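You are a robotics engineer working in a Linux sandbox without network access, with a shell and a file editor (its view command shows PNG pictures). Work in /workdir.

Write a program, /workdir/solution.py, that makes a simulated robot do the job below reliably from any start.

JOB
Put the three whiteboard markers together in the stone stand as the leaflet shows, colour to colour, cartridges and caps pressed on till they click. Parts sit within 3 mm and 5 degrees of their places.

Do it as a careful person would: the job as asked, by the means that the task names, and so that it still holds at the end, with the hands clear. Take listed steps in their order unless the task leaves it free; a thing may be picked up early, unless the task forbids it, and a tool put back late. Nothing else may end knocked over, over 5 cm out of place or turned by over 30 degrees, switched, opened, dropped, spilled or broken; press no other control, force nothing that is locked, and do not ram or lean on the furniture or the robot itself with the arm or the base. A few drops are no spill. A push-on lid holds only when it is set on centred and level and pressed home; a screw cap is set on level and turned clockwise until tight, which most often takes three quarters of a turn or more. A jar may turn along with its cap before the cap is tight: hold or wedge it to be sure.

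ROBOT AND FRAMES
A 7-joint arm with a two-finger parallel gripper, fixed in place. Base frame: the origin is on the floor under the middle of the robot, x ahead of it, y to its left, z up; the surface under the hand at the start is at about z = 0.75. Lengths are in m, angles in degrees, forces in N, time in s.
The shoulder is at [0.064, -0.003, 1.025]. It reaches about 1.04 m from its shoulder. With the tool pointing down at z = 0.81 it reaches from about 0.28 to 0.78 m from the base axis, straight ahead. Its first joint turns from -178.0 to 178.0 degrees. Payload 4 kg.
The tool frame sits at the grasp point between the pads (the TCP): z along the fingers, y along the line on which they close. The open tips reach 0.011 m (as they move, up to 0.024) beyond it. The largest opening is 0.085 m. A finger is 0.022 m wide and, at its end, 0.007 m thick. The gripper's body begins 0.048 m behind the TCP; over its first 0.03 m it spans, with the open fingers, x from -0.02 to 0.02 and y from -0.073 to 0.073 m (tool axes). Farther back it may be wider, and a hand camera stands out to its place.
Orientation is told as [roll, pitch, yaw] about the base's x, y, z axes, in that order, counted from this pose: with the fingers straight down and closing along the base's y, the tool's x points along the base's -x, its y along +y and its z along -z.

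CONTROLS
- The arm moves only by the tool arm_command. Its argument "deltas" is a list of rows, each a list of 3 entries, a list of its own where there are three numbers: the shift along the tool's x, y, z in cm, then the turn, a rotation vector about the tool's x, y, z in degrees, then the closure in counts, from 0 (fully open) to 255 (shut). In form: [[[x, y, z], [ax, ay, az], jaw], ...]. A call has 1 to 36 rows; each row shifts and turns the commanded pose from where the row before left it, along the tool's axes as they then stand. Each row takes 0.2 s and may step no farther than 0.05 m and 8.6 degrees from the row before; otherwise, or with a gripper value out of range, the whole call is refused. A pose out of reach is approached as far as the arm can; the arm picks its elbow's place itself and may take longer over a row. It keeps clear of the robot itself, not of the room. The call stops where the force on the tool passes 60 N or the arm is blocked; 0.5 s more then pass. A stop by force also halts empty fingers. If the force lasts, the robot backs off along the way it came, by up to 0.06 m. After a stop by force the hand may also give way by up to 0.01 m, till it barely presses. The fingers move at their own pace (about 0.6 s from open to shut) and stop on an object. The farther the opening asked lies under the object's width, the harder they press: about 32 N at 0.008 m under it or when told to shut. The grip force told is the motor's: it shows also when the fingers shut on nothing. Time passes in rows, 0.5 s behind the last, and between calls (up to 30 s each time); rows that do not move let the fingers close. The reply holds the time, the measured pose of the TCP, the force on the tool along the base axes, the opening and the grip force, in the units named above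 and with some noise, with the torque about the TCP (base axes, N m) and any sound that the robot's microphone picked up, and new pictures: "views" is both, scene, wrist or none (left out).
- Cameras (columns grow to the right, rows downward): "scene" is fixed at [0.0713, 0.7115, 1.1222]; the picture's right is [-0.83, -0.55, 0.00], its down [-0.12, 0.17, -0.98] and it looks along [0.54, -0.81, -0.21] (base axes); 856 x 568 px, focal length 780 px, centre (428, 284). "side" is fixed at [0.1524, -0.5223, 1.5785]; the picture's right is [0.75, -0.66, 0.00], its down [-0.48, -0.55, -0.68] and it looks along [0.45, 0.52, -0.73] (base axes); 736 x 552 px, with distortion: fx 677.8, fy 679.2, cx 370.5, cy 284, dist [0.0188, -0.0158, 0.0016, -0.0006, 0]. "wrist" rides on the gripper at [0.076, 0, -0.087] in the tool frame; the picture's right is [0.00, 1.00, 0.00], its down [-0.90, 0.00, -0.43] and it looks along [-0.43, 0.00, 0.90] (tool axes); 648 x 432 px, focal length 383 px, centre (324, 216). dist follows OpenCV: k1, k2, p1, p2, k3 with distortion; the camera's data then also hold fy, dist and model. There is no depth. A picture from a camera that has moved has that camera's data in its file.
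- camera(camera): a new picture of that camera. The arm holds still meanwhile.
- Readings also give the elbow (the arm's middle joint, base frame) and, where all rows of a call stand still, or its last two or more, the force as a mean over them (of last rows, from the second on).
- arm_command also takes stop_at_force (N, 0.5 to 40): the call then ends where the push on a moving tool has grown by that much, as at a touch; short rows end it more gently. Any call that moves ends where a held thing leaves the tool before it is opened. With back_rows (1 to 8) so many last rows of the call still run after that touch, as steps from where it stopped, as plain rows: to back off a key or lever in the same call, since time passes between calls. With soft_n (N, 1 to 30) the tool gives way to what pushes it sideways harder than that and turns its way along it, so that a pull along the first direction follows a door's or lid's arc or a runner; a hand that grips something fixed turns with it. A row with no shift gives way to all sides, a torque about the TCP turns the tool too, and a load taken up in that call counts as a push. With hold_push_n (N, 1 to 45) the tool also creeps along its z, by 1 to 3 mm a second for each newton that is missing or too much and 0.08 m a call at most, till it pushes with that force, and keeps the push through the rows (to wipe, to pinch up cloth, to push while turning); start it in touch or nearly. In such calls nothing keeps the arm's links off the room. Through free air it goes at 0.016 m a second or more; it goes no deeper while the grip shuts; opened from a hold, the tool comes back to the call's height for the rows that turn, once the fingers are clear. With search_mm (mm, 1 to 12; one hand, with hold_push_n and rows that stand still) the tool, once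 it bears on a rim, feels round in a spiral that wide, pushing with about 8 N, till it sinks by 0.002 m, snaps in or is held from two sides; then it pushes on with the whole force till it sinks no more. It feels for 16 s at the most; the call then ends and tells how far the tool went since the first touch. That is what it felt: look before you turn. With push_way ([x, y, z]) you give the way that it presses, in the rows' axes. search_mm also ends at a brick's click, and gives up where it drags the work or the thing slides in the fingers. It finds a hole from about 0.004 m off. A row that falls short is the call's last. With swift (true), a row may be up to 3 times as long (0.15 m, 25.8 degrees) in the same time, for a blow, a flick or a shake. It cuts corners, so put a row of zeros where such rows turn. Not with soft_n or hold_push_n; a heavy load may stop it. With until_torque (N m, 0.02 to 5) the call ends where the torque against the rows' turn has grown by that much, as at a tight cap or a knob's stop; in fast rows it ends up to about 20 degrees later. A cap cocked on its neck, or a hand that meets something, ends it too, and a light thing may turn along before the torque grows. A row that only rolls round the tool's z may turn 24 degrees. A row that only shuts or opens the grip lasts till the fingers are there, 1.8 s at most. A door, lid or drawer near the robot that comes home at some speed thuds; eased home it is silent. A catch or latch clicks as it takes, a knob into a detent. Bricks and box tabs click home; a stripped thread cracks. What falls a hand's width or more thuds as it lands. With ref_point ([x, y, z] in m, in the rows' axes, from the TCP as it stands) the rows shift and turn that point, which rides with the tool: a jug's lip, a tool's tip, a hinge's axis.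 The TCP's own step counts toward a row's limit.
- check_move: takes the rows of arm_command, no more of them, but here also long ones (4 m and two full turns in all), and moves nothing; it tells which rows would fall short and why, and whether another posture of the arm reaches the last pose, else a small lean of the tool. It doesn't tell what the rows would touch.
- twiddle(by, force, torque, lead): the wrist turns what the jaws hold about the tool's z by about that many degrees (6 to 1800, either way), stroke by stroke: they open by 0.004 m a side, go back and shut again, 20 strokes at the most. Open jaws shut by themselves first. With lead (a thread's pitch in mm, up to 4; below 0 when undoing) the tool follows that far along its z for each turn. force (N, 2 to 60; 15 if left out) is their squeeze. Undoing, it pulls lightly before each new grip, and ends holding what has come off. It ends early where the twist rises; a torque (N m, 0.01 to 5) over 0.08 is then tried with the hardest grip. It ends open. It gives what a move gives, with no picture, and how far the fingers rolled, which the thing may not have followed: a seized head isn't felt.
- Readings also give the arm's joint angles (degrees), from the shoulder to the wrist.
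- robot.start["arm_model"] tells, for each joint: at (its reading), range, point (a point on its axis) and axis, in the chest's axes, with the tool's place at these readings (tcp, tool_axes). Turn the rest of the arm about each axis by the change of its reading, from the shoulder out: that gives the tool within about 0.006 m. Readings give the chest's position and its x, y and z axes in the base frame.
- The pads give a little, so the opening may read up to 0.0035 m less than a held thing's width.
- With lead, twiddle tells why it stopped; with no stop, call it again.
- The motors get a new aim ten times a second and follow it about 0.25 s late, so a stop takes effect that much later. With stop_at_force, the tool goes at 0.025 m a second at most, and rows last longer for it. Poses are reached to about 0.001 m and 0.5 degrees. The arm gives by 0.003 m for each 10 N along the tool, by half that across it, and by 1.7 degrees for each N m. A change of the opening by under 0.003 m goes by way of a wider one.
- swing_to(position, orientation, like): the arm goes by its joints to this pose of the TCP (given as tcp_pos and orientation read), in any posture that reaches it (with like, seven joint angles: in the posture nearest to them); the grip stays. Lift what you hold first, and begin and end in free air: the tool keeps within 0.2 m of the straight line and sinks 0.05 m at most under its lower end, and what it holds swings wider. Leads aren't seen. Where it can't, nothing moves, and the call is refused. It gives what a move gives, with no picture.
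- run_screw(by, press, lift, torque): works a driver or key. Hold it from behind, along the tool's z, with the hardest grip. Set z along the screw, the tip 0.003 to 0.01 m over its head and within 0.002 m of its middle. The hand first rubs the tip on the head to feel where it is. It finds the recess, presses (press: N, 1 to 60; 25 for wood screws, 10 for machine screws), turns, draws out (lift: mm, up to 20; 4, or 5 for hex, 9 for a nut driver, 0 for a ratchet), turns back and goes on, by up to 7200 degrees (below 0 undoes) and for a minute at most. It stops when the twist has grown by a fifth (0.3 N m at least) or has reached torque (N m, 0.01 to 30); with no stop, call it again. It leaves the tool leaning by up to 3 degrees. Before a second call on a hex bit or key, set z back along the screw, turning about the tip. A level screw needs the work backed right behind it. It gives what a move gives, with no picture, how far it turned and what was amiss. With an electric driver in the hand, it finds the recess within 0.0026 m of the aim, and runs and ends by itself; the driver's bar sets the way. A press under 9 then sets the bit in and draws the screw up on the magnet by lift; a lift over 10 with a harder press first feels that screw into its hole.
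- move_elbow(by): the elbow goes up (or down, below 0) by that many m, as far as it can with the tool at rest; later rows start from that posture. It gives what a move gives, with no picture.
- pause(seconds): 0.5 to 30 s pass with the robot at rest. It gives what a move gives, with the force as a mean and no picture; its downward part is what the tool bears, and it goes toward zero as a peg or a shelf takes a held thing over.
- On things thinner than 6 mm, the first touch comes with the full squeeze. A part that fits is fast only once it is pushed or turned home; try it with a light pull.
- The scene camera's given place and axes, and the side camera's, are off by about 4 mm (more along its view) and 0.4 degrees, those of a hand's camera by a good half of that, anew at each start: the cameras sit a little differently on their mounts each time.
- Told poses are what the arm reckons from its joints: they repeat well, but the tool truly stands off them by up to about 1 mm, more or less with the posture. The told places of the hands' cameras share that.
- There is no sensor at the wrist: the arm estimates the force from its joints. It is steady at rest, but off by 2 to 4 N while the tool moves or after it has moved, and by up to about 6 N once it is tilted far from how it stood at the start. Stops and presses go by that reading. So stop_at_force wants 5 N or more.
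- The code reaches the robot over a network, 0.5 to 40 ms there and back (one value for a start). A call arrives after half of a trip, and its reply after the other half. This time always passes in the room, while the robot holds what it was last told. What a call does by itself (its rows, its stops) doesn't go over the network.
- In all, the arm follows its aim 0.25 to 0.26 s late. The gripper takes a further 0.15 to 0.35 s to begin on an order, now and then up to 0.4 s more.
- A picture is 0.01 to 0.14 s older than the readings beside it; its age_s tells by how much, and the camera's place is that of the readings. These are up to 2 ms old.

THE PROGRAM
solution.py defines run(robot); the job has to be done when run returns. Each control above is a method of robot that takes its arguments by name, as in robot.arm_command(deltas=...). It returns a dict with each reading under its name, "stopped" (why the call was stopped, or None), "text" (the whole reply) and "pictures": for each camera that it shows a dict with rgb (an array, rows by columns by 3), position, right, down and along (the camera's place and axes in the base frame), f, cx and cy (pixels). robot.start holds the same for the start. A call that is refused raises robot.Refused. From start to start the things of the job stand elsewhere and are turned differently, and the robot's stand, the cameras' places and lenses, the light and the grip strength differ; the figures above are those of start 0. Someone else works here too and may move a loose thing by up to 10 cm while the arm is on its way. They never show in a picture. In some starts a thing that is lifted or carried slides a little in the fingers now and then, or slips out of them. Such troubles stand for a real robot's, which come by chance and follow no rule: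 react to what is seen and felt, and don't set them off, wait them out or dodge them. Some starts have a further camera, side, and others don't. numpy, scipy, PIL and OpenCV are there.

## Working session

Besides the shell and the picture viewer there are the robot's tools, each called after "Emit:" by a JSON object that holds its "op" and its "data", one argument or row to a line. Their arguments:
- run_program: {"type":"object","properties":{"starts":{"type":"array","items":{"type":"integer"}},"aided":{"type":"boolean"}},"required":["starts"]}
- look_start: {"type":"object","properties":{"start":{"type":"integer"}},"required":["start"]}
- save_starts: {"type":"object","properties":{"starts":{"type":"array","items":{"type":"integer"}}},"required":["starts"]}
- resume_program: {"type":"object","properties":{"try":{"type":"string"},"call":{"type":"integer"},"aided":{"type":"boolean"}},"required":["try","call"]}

Start 0 reads:
time_s: 0.0
tcp_pos: [0.3238, 0.3272, 1.1081]
orientation: [0.1, 0.0, 0.1]
wrist_force: [0.0, 0.0, 0.0]
torque: [0.0, 0.0, 0.0]
finger_gap: 0.0853
grasp_force: 0.0
joint angles: [52.3, 14.5, 2.0, 78.1, -0.6, 87.3, 129.7]
elbow: [0.1288, 0.08, 1.4319]
chest position: [-0.0002, -0.0001, 1.0249]
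chest axes: [[1.0, 0.0, 0.0], [0.0, 1.0, 0.0], [0.0, 0.0, 1.0]]
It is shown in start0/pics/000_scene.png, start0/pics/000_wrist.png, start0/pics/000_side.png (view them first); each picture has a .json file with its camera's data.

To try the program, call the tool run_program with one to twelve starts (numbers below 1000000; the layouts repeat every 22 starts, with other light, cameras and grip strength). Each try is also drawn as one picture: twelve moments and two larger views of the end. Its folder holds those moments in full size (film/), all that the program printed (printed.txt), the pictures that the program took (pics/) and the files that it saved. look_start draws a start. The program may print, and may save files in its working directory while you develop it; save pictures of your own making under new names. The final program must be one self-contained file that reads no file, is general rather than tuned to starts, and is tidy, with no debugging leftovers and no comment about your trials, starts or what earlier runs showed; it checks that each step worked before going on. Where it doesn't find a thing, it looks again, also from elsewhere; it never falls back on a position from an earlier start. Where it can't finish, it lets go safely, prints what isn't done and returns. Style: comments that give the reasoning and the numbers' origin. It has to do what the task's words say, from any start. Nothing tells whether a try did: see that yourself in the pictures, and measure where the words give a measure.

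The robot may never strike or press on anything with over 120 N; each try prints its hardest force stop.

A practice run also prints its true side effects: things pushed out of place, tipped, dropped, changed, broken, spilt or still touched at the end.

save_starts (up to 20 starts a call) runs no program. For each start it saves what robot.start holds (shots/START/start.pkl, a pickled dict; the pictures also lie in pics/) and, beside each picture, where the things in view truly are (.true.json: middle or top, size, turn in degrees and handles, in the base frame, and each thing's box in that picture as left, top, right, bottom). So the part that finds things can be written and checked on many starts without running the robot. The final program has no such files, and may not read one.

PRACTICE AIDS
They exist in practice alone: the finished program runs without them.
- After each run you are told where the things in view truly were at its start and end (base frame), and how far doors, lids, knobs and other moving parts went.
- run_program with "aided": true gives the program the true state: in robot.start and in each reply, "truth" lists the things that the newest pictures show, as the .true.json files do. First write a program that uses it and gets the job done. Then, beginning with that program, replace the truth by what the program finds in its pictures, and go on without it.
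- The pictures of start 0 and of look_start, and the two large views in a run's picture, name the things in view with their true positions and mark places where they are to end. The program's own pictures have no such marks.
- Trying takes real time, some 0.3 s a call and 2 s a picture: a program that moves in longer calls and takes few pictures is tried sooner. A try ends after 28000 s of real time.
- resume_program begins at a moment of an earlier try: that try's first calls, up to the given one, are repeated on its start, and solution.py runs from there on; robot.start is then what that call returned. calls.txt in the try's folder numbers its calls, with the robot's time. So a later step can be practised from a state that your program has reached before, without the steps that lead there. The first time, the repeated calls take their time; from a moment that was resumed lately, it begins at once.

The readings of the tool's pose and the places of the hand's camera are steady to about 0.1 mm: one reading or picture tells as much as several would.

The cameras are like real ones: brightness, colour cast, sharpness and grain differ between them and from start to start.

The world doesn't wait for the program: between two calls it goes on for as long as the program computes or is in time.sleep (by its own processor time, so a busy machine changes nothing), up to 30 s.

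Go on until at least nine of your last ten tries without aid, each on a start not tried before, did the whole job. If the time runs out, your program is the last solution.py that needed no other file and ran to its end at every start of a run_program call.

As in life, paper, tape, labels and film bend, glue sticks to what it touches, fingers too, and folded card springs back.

```bash
cd /workdir; ls -laR . | head -50; cat start0/pics/*.json; nproc; free -g
```

```text
.:
total 16
drwxr-xr-x  4 agent agent 4096 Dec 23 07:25 .
drwxr-xr-x 22 root  root  4096 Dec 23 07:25 ..
drwxr-xr-x  2 agent agent 4096 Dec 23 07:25 pics
drwxr-xr-x  3 agent agent 4096 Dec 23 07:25 start0

./pics:
total 8
drwxr-xr-x 2 agent agent 4096 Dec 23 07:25 .
drwxr-xr-x 4 agent agent 4096 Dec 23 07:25 ..

./start0:
total 12
drwxr-xr-x 3 agent agent 4096 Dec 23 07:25 .
drwxr-xr-x 4 agent agent 4096 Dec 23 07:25 ..
drwxr-xr-x 2 agent agent 4096 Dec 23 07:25 pics

./start0/pics:
total 1560
drwxr-xr-x 2 agent agent   4096 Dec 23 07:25 .
drwxr-xr-x 3 agent agent   4096 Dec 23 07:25 ..
-rw-r--r-- 1 agent agent    199 Jan  1  1970 000_scene.json
-rw-r--r-- 1 agent agent 595483 Jan  1  1970 000_scene.png
-rw-r--r-- 1 agent agent    273 Jan  1  1970 000_side.json
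-rw-r--r-- 1 agent agent 624957 Jan  1  1970 000_side.png
-rw-r--r-- 1 agent agent    191 Jan  1  1970 000_wrist.json
-rw-r--r-- 1 agent agent 349255 Jan  1  1970 000_wrist.png
{"position": [0.0713, 0.7115, 1.1222], "right": [-0.8324, -0.5541, 0.0], "down": [-0.1162, 0.1746, -0.9778], "along": [0.5418, -0.8139, -0.2098], "f": 780.3, "cx": 428.0, "cy": 284.0, "age_s": 0.064}{"position": [0.1524, -0.5223, 1.5785], "right": [0.753, -0.658, 0.0], "down": [-0.4801, -0.5494, -0.6839], "along": [0.45, 0.515, -0.7296], "f": 677.8, "cx": 370.5, "cy": 284.0, "fy": 679.2, "dist": [0.0188, -0.0158, 0.0016, -0.0006, 0], "model": "radial", "age_s": 0.079}{"position": [0.2472, 0.3269, 1.1951], "right": [-0.0019, 1.0, 0.0019], "down": [0.9029, 0.0009, 0.43], "along": [0.43, 0.0025, -0.9029], "f": 383.3, "cx": 324.0, "cy": 216.0, "age_s": 0.052}2
               total        used        free      shared  buff/cache   available
Mem:               3           0           3           0           0           3
Swap:              0           0           0
```

View /workdir/start0/pics/000_scene.png

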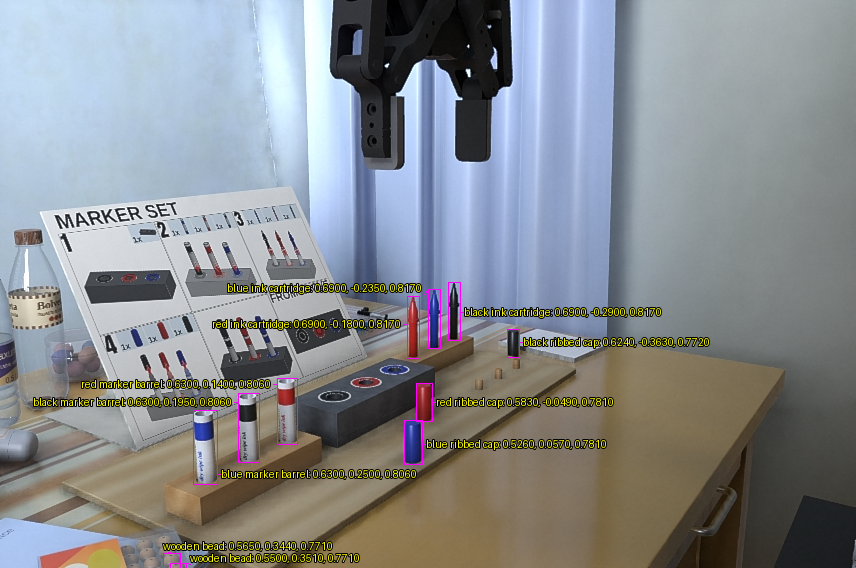

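View /workdir/start0/pics/000_wrist.png

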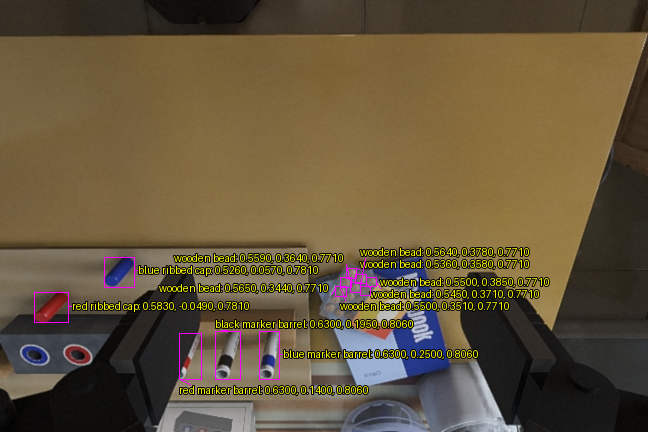

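View /workdir/start0/pics/000_side.png

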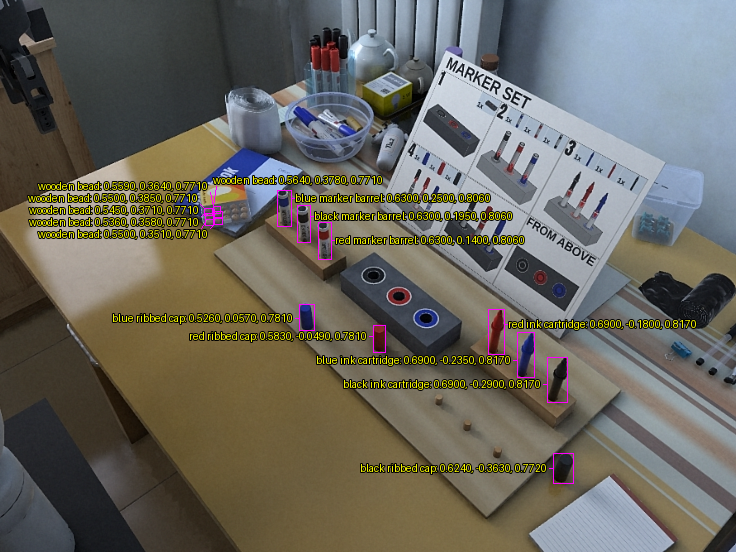

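Emit:
{"op": "save_starts", "data": {
  "starts": [0,1,2,3,4,5,6,7,8,9,10,11,12,13,14,15,16,17,18,19]
}}

```text
shots/0: start.pkl, pics/000_scene.true.json, pics/000_wrist.true.json, pics/000_side.true.json
shots/1: start.pkl, pics/000_scene.true.json, pics/000_wrist.true.json, pics/000_side.true.json
shots/2: start.pkl, pics/000_scene.true.json, pics/000_wrist.true.json, pics/000_side.true.json
shots/3: start.pkl, pics/000_scene.true.json, pics/000_wrist.true.json, pics/000_side.true.json
shots/4: start.pkl, pics/000_scene.true.json, pics/000_wrist.true.json, pics/000_side.true.json
shots/5: start.pkl, pics/000_scene.true.json, pics/000_wrist.true.json, pics/000_side.true.json
shots/6: start.pkl, pics/000_scene.true.json, pics/000_wrist.true.json, pics/000_side.true.json
shots/7: start.pkl, pics/000_scene.true.json, pics/000_wrist.true.json, pics/000_side.true.json
shots/8: start.pkl, pics/000_scene.true.json, pics/000_wrist.true.json, pics/000_side.true.json
shots/9: start.pkl, pics/000_scene.true.json, pics/000_wrist.true.json, pics/000_side.true.json
shots/10: start.pkl, pics/000_scene.true.json, pics/000_wrist.true.json, pics/000_side.true.json
shots/11: start.pkl, pics/000_scene.true.json, pics/000_wrist.true.json, pics/000_side.true.json
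shots/12: start.pkl, pics/000_scene.true.json, pics/000_wrist.true.json, pics/000_side.true.json
shots/13: start.pkl, pics/000_scene.true.json, pics/000_wrist.true.json, pics/000_side.true.json
shots/14: start.pkl, pics/000_scene.true.json, pics/000_wrist.true.json, pics/000_side.true.json
shots/15: start.pkl, pics/000_scene.true.json, pics/000_wrist.true.json, pics/000_side.true.json
shots/16: start.pkl, pics/000_scene.true.json, pics/000_wrist.true.json, pics/000_side.true.json
shots/17: start.pkl, pics/000_scene.true.json, pics/000_wrist.true.json, pics/000_side.true.json
shots/18: start.pkl, pics/000_scene.true.json, pics/000_wrist.true.json, pics/000_side.true.json
shots/19: start.pkl, pics/000_scene.true.json, pics/000_wrist.true.json, pics/000_side.true.json
```

Emit:
{"op": "look_start", "data": {
  "start": 1
}}

```text
time_s: 0.0
tcp_pos: [0.4232, 0.1786, 1.1124]
orientation: [0.0, 0.0, 0.0]
wrist_force: [0.0, 0.0, 0.0]
torque: [0.0, 0.0, 0.0]
finger_gap: 0.0852
grasp_force: 0.1
joint angles: [-1.6, 15.9, -37.9, 79.2, 9.7, 88.2, 144.4]
elbow: [0.1712, -0.0099, 1.431]
chest position: [0.0002, 0.0, 1.0249]
chest axes: [[1.0, -0.0002, 0.0], [0.0002, 1.0, 0.0], [0.0, 0.0, 1.0]]
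pictures: runs/002_start1/pics/000_scene.png, runs/002_start1/pics/000_wrist.png, runs/002_start1/pics/000_side.png
```

```bash
cd /workdir; ls . shots/0 shots/0/pics runs runs/*; cat shots/0/pics/000_side.true.json; echo; python3 -c "
import pickle
s=pickle.load(open('shots/0/start.pkl','rb'))
for k,v in s.items():
    if k=='pictures':
        for c,p in v.items(): print(c,{a:(b.shape if a=='rgb' else b) for a,b in p.items()})
    else: print(k,v)
"
```

```text
.:
pics
runs
shots
start0

runs:
002_start1

runs/002_start1:
pics

shots/0:
pics
start.pkl

shots/0/pics:
000_scene.json
000_scene.png
000_scene.true.json
000_side.json
000_side.png
000_side.true.json
000_wrist.json
000_wrist.png
000_wrist.true.json
{"time_s": 0.0, "things": [{"name": "black marker barrel", "centre": [0.63, 0.195, 0.806], "size": [0.018, 0.018, 0.094], "yaw": -90.0, "tilt": 0, "foot_top_z": [0.759, 0.853], "box": [297, 205, 310, 242]}, {"name": "red marker barrel", "centre": [0.63, 0.14, 0.806], "size": [0.018, 0.018, 0.094], "yaw": -90.0, "tilt": 0, "foot_top_z": [0.759, 0.853], "box": [318, 222, 331, 259]}, {"name": "blue marker barrel", "centre": [0.63, 0.25, 0.806], "size": [0.018, 0.018, 0.094], "yaw": -90.0, "tilt": 0, "foot_top_z": [0.759, 0.853], "box": [277, 190, 291, 226]}, {"name": "black ink cartridge", "centre": [0.69, -0.29, 0.817], "size": [0.018, 0.018, 0.117], "yaw": -90.0, "tilt": 0, "foot_top_z": [0.759, 0.876], "box": [547, 357, 567, 402]}, {"name": "black ribbed cap", "centre": [0.624, -0.363, 0.772], "size": [0.019, 0.019, 0.044], "yaw": -175.0, "tilt": 0, "foot_top_z": [0.75, 0.793], "box": [553, 453, 573, 483]}, {"name": "red ink cartridge", "centre": [0.69, -0.18, 0.817], "size": [0.018, 0.018, 0.117], "yaw": -90.0, "tilt": 0, "foot_top_z": [0.759, 0.876], "box": [488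, 309, 504, 354]}, {"name": "red ribbed cap", "centre": [0.583, -0.049, 0.781], "size": [0.019, 0.019, 0.044], "yaw": -164.0, "tilt": 0, "foot_top_z": [0.759, 0.802], "box": [373, 325, 385, 352]}, {"name": "blue ink cartridge", "centre": [0.69, -0.235, 0.817], "size": [0.018, 0.018, 0.117], "yaw": -90.0, "tilt": 0, "foot_top_z": [0.759, 0.876], "box": [517, 332, 534, 377]}, {"name": "blue ribbed cap", "centre": [0.526, 0.057, 0.781], "size": [0.019, 0.019, 0.044], "yaw": 3.0, "tilt": 0, "foot_top_z": [0.759, 0.802], "box": [299, 304, 314, 330]}, {"name": "wooden bead", "centre": [0.536, 0.358, 0.771], "size": [0.014, 0.014, 0.01], "yaw": -90.0, "tilt": 0, "foot_top_z": [0.766, 0.776], "box": [205, 219, 213, 225]}, {"name": "wooden bead", "centre": [0.545, 0.371, 0.771], "size": [0.014, 0.014, 0.01], "yaw": 35.0, "tilt": 0, "foot_top_z": [0.766, 0.776], "box": [205, 213, 213, 219]}, {"name": "wooden bead", "centre": [0.55, 0.351, 0.771], "size": [0.014, 0.014, 0.01], "yaw": -65.0, "tilt": 0, "foot_top_z": [0.766, 0.776], "box": [214, 217, 222, 224]}, {"name": "wooden bead", "centre": [0.55, 0.385, 0.771], "size": [0.014, 0.014, 0.01], "yaw": 160.0, "tilt": 0, "foot_top_z": [0.766, 0.776], "box": [204, 208, 212, 215]}, {"name": "wooden bead", "centre": [0.559, 0.364, 0.771], "size": [0.014, 0.014, 0.01], "yaw": 60.0, "tilt": 0, "foot_top_z": [0.766, 0.776], "box": [214, 211, 222, 218]}, {"name": "wooden bead", "centre": [0.565, 0.344, 0.771], "size": [0.014, 0.014, 0.01], "yaw": -40.0, "tilt": 0, "foot_top_z": [0.766, 0.776]}, {"name": "wooden bead", "centre": [0.564, 0.378, 0.771], "size": [0.014, 0.014, 0.01], "yaw": -175.0, "tilt": 0, "foot_top_z": [0.766, 0.776], "box": [213, 206, 220, 213]}]}
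stopped None
text time_s: 0.0
tcp_pos: [0.3238, 0.3272, 1.1081]
orientation: [0.1, 0.0, 0.1]
wrist_force: [0.0, 0.0, 0.0]
torque: [0.0, 0.0, 0.0]
finger_gap: 0.0853
grasp_force: 0.0
joint angles: [52.3, 14.5, 2.0, 78.1, -0.6, 87.3, 129.7]
elbow: [0.1288, 0.08, 1.4319]
chest position: [-0.0002, -0.0001, 1.0249]
chest axes: [[1.0, 0.0, 0.0], [0.0, 1.0, 0.0], [0.0, 0.0, 1.0]]
time_s 0.0
tcp_pos [0.3238, 0.3272, 1.1081]
orientation [0.1, 0.0, 0.1]
wrist_force [0.0, 0.0, 0.0]
torque [0.0, 0.0, 0.0]
finger_gap 0.0853
grasp_force 0.0
joint angles [52.3, 14.5, 2.0, 78.1, -0.6, 87.3, 129.7]
elbow [0.1288, 0.08, 1.4319]
chest position [-0.0002, -0.0001, 1.0249]
chest axes [[1.0, 0.0, 0.0], [0.0, 1.0, 0.0], [0.0, 0.0, 1.0]]
scene {'position': array([0.0713, 0.7115, 1.1222]), 'right': array([-0.8324, -0.5541,  0.    ]), 'down': array([-0.1162,  0.1746, -0.9778]), 'along': array([ 0.5418, -0.8139, -0.2098]), 'f': 780.3, 'cx': 428.0, 'cy': 284.0, 'age_s': 0.064, 'rgb': (568, 856, 3)}
wrist {'position': array([0.2472, 0.3269, 1.1951]), 'right': array([-0.0019,  1.    ,  0.0019]), 'down': array([9.029e-01, 9.000e-04, 4.300e-01]), 'along': array([ 0.43  ,  0.0025, -0.9029]), 'f': 383.3, 'cx': 324.0, 'cy': 216.0, 'age_s': 0.052, 'rgb': (432, 648, 3)}
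side {'position': array([ 0.1524, -0.5223,  1.5785]), 'right': array([ 0.753, -0.658,  0.   ]), 'down': array([-0.4801, -0.5494, -0.6839]), 'along': array([ 0.45  ,  0.515 , -0.7296]), 'f': 677.8, 'cx': 370.5, 'cy': 284.0, 'fy': 679.2, 'dist': array([ 0.0188, -0.0158,  0.0016, -0.0006,  0.    ]), 'model': 'radial', 'age_s': 0.079, 'rgb': (552, 736, 3)}
arm_model {'at': [52.32, 14.53, 1.95, 78.11, -0.56, 87.3, 129.7], 'range': [[-175.0, 175.0], [-126.0, 126.0], [-175.0, 175.0], [2.0, 145.0], [-175.0, 175.0], [-117.0, 117.0], [-175.0, 175.0]], 'point': [[0.06, 0.0, -0.1284], [0.0643, -0.0033, 0.0], [0.1016, 0.0346, 0.2037], [0.1289, 0.0804, 0.4073], [0.2567, 0.2449, 0.3976], [0.324, 0.3266, 0.3928], [0.3238, 0.327, 0.2253]], 'axis': [[0.0, 0.0, 1.0], [-0.7914, 0.6112, 0.0], [-0.1533, -0.1985, -0.968], [-0.7708, 0.637, -0.0085], [-0.6366, -0.7698, 0.0458], [-0.7706, 0.6374, 0.0012], [0.0001, -0.0017, 1.0]], 'slides': [False, False, False, False, False, False, False], 'tcp': [0.3238, 0.3272, 0.0833], 'tool_axes': [[-1.0, -0.0018, 0.0001], [-0.0018, 1.0, 0.0017], [-0.0001, 0.0017, -1.0]]}
```

View /workdir/runs/002_start1/pics/000_side.png

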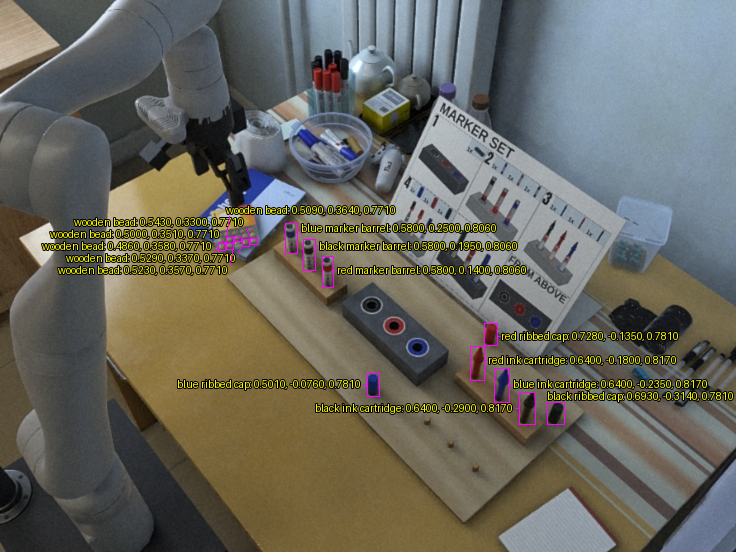

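Emit:
{"op": "save_starts", "data": {
  "starts": [20,21]
}}

```text
shots/20: start.pkl, pics/000_scene.true.json, pics/000_wrist.true.json, pics/000_side.true.json
shots/21: start.pkl, pics/000_scene.true.json, pics/000_wrist.true.json, pics/000_side.true.json
```

```bash
cd /workdir; cat > tab.py <<'E'
import json,glob,pickle,os
for s in range(22):
    th={}
    for f in glob.glob(f'shots/{s}/pics/*.true.json'):
        for t in json.load(open(f))['things']:
            if 'bead' not in t['name']: th[t['name']]=t
    st=pickle.load(open(f'shots/{s}/start.pkl','rb'))
    print('==',s,st['tcp_pos'],st['orientation'],list(st['pictures']),[ (p['f'],p['rgb'].shape[:2],list(p['position'])) for c,p in st['pictures'].items() if c!='wrist'], st['pictures']['wrist']['f'],st['chest position'], st['joint angles'])
    for n in sorted(th,key=lambda n:n.split()[-1]):
        t=th[n]; print('   ',n,t['centre'],t['yaw'],t['tilt'],t['foot_top_z'])
E
python3 tab.py | sed 's/np.float64//g'
```

```text
== 0 [0.3238, 0.3272, 1.1081] [0.1, 0.0, 0.1] ['scene', 'wrist', 'side'] [(780.3, (568, 856), [(0.0713), (0.7115), (1.1222)]), (677.8, (552, 736), [(0.1524), (-0.5223), (1.5785)])] 383.3 [-0.0002, -0.0001, 1.0249] [52.3, 14.5, 2.0, 78.1, -0.6, 87.3, 129.7]
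    black marker barrel [0.63, 0.195, 0.806] -90.0 0 [0.759, 0.853]
    red marker barrel [0.63, 0.14, 0.806] -90.0 0 [0.759, 0.853]
    blue marker barrel [0.63, 0.25, 0.806] -90.0 0 [0.759, 0.853]
    black ribbed cap [0.624, -0.363, 0.772] -175.0 0 [0.75, 0.793]
    red ribbed cap [0.583, -0.049, 0.781] -164.0 0 [0.759, 0.802]
    blue ribbed cap [0.526, 0.057, 0.781] 3.0 0 [0.759, 0.802]
    black ink cartridge [0.69, -0.29, 0.817] -90.0 0 [0.759, 0.876]
    red ink cartridge [0.69, -0.18, 0.817] -90.0 0 [0.759, 0.876]
    blue ink cartridge [0.69, -0.235, 0.817] -90.0 0 [0.759, 0.876]
== 1 [0.4232, 0.1786, 1.1124] [0.0, 0.0, 0.0] ['scene', 'wrist', 'side'] [(780.3, (568, 856), [(0.3974), (0.7575), (1.1031)]), (750.2, (552, 736), [(0.0671), (-0.5722), (1.8768)])] 383.3 [0.0002, 0.0, 1.0249] [-1.6, 15.9, -37.9, 79.2, 9.7, 88.2, 144.4]
    black marker barrel [0.58, 0.195, 0.806] -90.0 0 [0.759, 0.853]
    red marker barrel [0.58, 0.14, 0.806] -90.0 0 [0.759, 0.853]
    blue marker barrel [0.58, 0.25, 0.806] -90.0 0 [0.759, 0.853]
    black ribbed cap [0.693, -0.314, 0.781] -16.0 0 [0.759, 0.802]
    red ribbed cap [0.728, -0.135, 0.781] 123.0 0 [0.759, 0.802]
    blue ribbed cap [0.501, -0.076, 0.781] -156.0 0 [0.759, 0.802]
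    black ink cartridge [0.64, -0.29, 0.817] -90.0 0 [0.759, 0.876]
    red ink cartridge [0.64, -0.18, 0.817] -90.0 0 [0.759, 0.876]
    blue ink cartridge [0.64, -0.235, 0.817] -90.0 0 [0.759, 0.876]
== 2 [0.3305, -0.3029, 1.0697] [0.0, 0.0, 0.0] ['scene', 'wrist', 'side'] [(780.3, (568, 856), [(0.2898), (0.6901), (1.077)]), (750.2, (552, 736), [(0.3159), (-0.567), (1.5489)])] 383.3 [-0.0, 0.0002, 1.0248] [-48.5, 13.3, -0.1, 86.8, 0.0, 79.9, -131.6]
    black marker barrel [0.73, 0.145, 0.806] -90.0 0 [0.759, 0.853]
    red marker barrel [0.73, 0.09, 0.806] -90.0 0 [0.759, 0.853]
    blue marker barrel [0.73, 0.2, 0.806] -90.0 0 [0.759, 0.853]
    black ribbed cap [0.648, -0.151, 0.781] -141.0 0 [0.759, 0.802]
    red ribbed cap [0.579, 0.024, 0.759] -109.0 91 [0.749, 0.77]
    blue ribbed cap [0.766, 0.079, 0.781] 140.0 0 [0.759, 0.802]
    black ink cartridge [0.79, -0.34, 0.817] -90.0 0 [0.759, 0.876]
    red ink cartridge [0.79, -0.23, 0.817] -90.0 0 [0.759, 0.876]
    blue ink cartridge [0.79, -0.285, 0.817] -90.0 0 [0.759, 0.876]
== 3 [0.4864, 0.2413, 1.0284] [0.0, 0.1, -0.1] ['scene', 'wrist', 'side'] [(780.3, (568, 856), [(0.4139), (0.7425), (1.1583)]), (750.2, (552, 736), [(-0.1079), (0.575), (1.7229)])] 383.3 [-0.0001, 0.0, 1.0249] [14.1, 28.1, -25.4, 75.6, 11.9, 78.9, 140.8]
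    black marker barrel [0.63, 0.195, 0.806] -90.0 0 [0.759, 0.853]
    red marker barrel [0.63, 0.14, 0.806] -90.0 0 [0.759, 0.853]
    blue marker barrel [0.63, 0.25, 0.806] -90.0 0 [0.759, 0.853]
    black ribbed cap [0.514, -0.363, 0.759] 168.0 91 [0.747, 0.771]
    red ribbed cap [0.737, -0.019, 0.781] 64.0 0 [0.759, 0.802]
    blue ribbed cap [0.649, -0.24, 0.781] 31.0 0 [0.759, 0.802]
    black ink cartridge [0.69, -0.29, 0.817] -90.0 0 [0.759, 0.876]
    red ink cartridge [0.69, -0.18, 0.817] -90.0 0 [0.759, 0.876]
    blue ink cartridge [0.69, -0.235, 0.817] -90.0 0 [0.759, 0.876]
== 4 [0.4298, -0.2503, 1.0591] [0.0, 0.0, 0.0] ['scene', 'wrist', 'side'] [(779.8, (568, 856), [(0.4275), (0.6148), (1.1414)]), (750.2, (552, 736), [(0.0392), (0.5978), (1.6424)])] 383.3 [0.0001, -0.0001, 1.0247] [-16.7, 19.5, 25.4, 81.7, -8.4, 80.7, -137.8]
    black marker barrel [0.68, 0.095, 0.806] -90.0 0 [0.759, 0.853]
    red marker barrel [0.68, 0.04, 0.806] -90.0 0 [0.759, 0.853]
    blue marker barrel [0.68, 0.15, 0.806] -90.0 0 [0.759, 0.853]
    marker work board [0.7, -0.12, 0.768] -90.0 0 [0.75, 0.787]
    black ribbed cap [0.675, -0.35, 0.781] 121.0 0 [0.759, 0.802]
    red ribbed cap [0.578, -0.356, 0.781] 36.0 0 [0.759, 0.802]
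    blue ribbed cap [0.562, -0.466, 0.772] -160.0 0 [0.75, 0.793]
    black ink cartridge [0.74, -0.39, 0.817] -90.0 0 [0.759, 0.876]
    red ink cartridge [0.74, -0.28, 0.817] -90.0 0 [0.759, 0.876]
    blue ink cartridge [0.74, -0.335, 0.817] -90.0 0 [0.759, 0.876]Traceback (most recent call last):
  File "/workdir/tab.py", line 10, in <module>
    t=th[n]; print('   ',n,t['centre'],t['yaw'],t['tilt'],t['foot_top_z'])
                                       ~^^^^^^^
KeyError: 'yaw'
```

```bash
cd /workdir; cat > mont.py <<'E'
import sys,cv2,numpy as np
def mont(files,out,cols=3,w=620):
    ims=[]
    for f in files:
        im=cv2.imread(f) if isinstance(f,str) else f
        if im is None: im=np.zeros((400,600,3),np.uint8)
        im=cv2.resize(im,(w,int(im.shape[0]*w/im.shape[1])),interpolation=cv2.INTER_AREA if im.shape[1]>w else cv2.INTER_CUBIC)
        if isinstance(f,str): cv2.putText(im,f[-34:],(4,14),0,0.45,(0,255,255),1)
        ims.append(im)
    h=max(i.shape[0] for i in ims)
    ims=[np.pad(i,((0,h-i.shape[0]),(0,0),(0,0))) for i in ims]
    while len(ims)%cols: ims.append(np.zeros_like(ims[0]))
    cv2.imwrite(out,np.vstack([np.hstack(ims[i:i+cols]) for i in range(0,len(ims),cols)]))
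if __name__=='__main__':
    mont(sys.argv[4:],sys.argv[1],int(sys.argv[2]),int(sys.argv[3]))
E
python3 mont.py pics/m1.png 3 660 $(for i in 0 1 2 3 4 5 6 7 8; do echo shots/$i/pics/000_side.png; done)
python3 -c "
import cv2
im=cv2.imread('shots/0/pics/000_scene.png')
cv2.imwrite('pics/leaf.png',cv2.resize(im[170:540,30:600],None,fx=3,fy=3,interpolation=cv2.INTER_CUBIC))"
```

```text
(no output)
```

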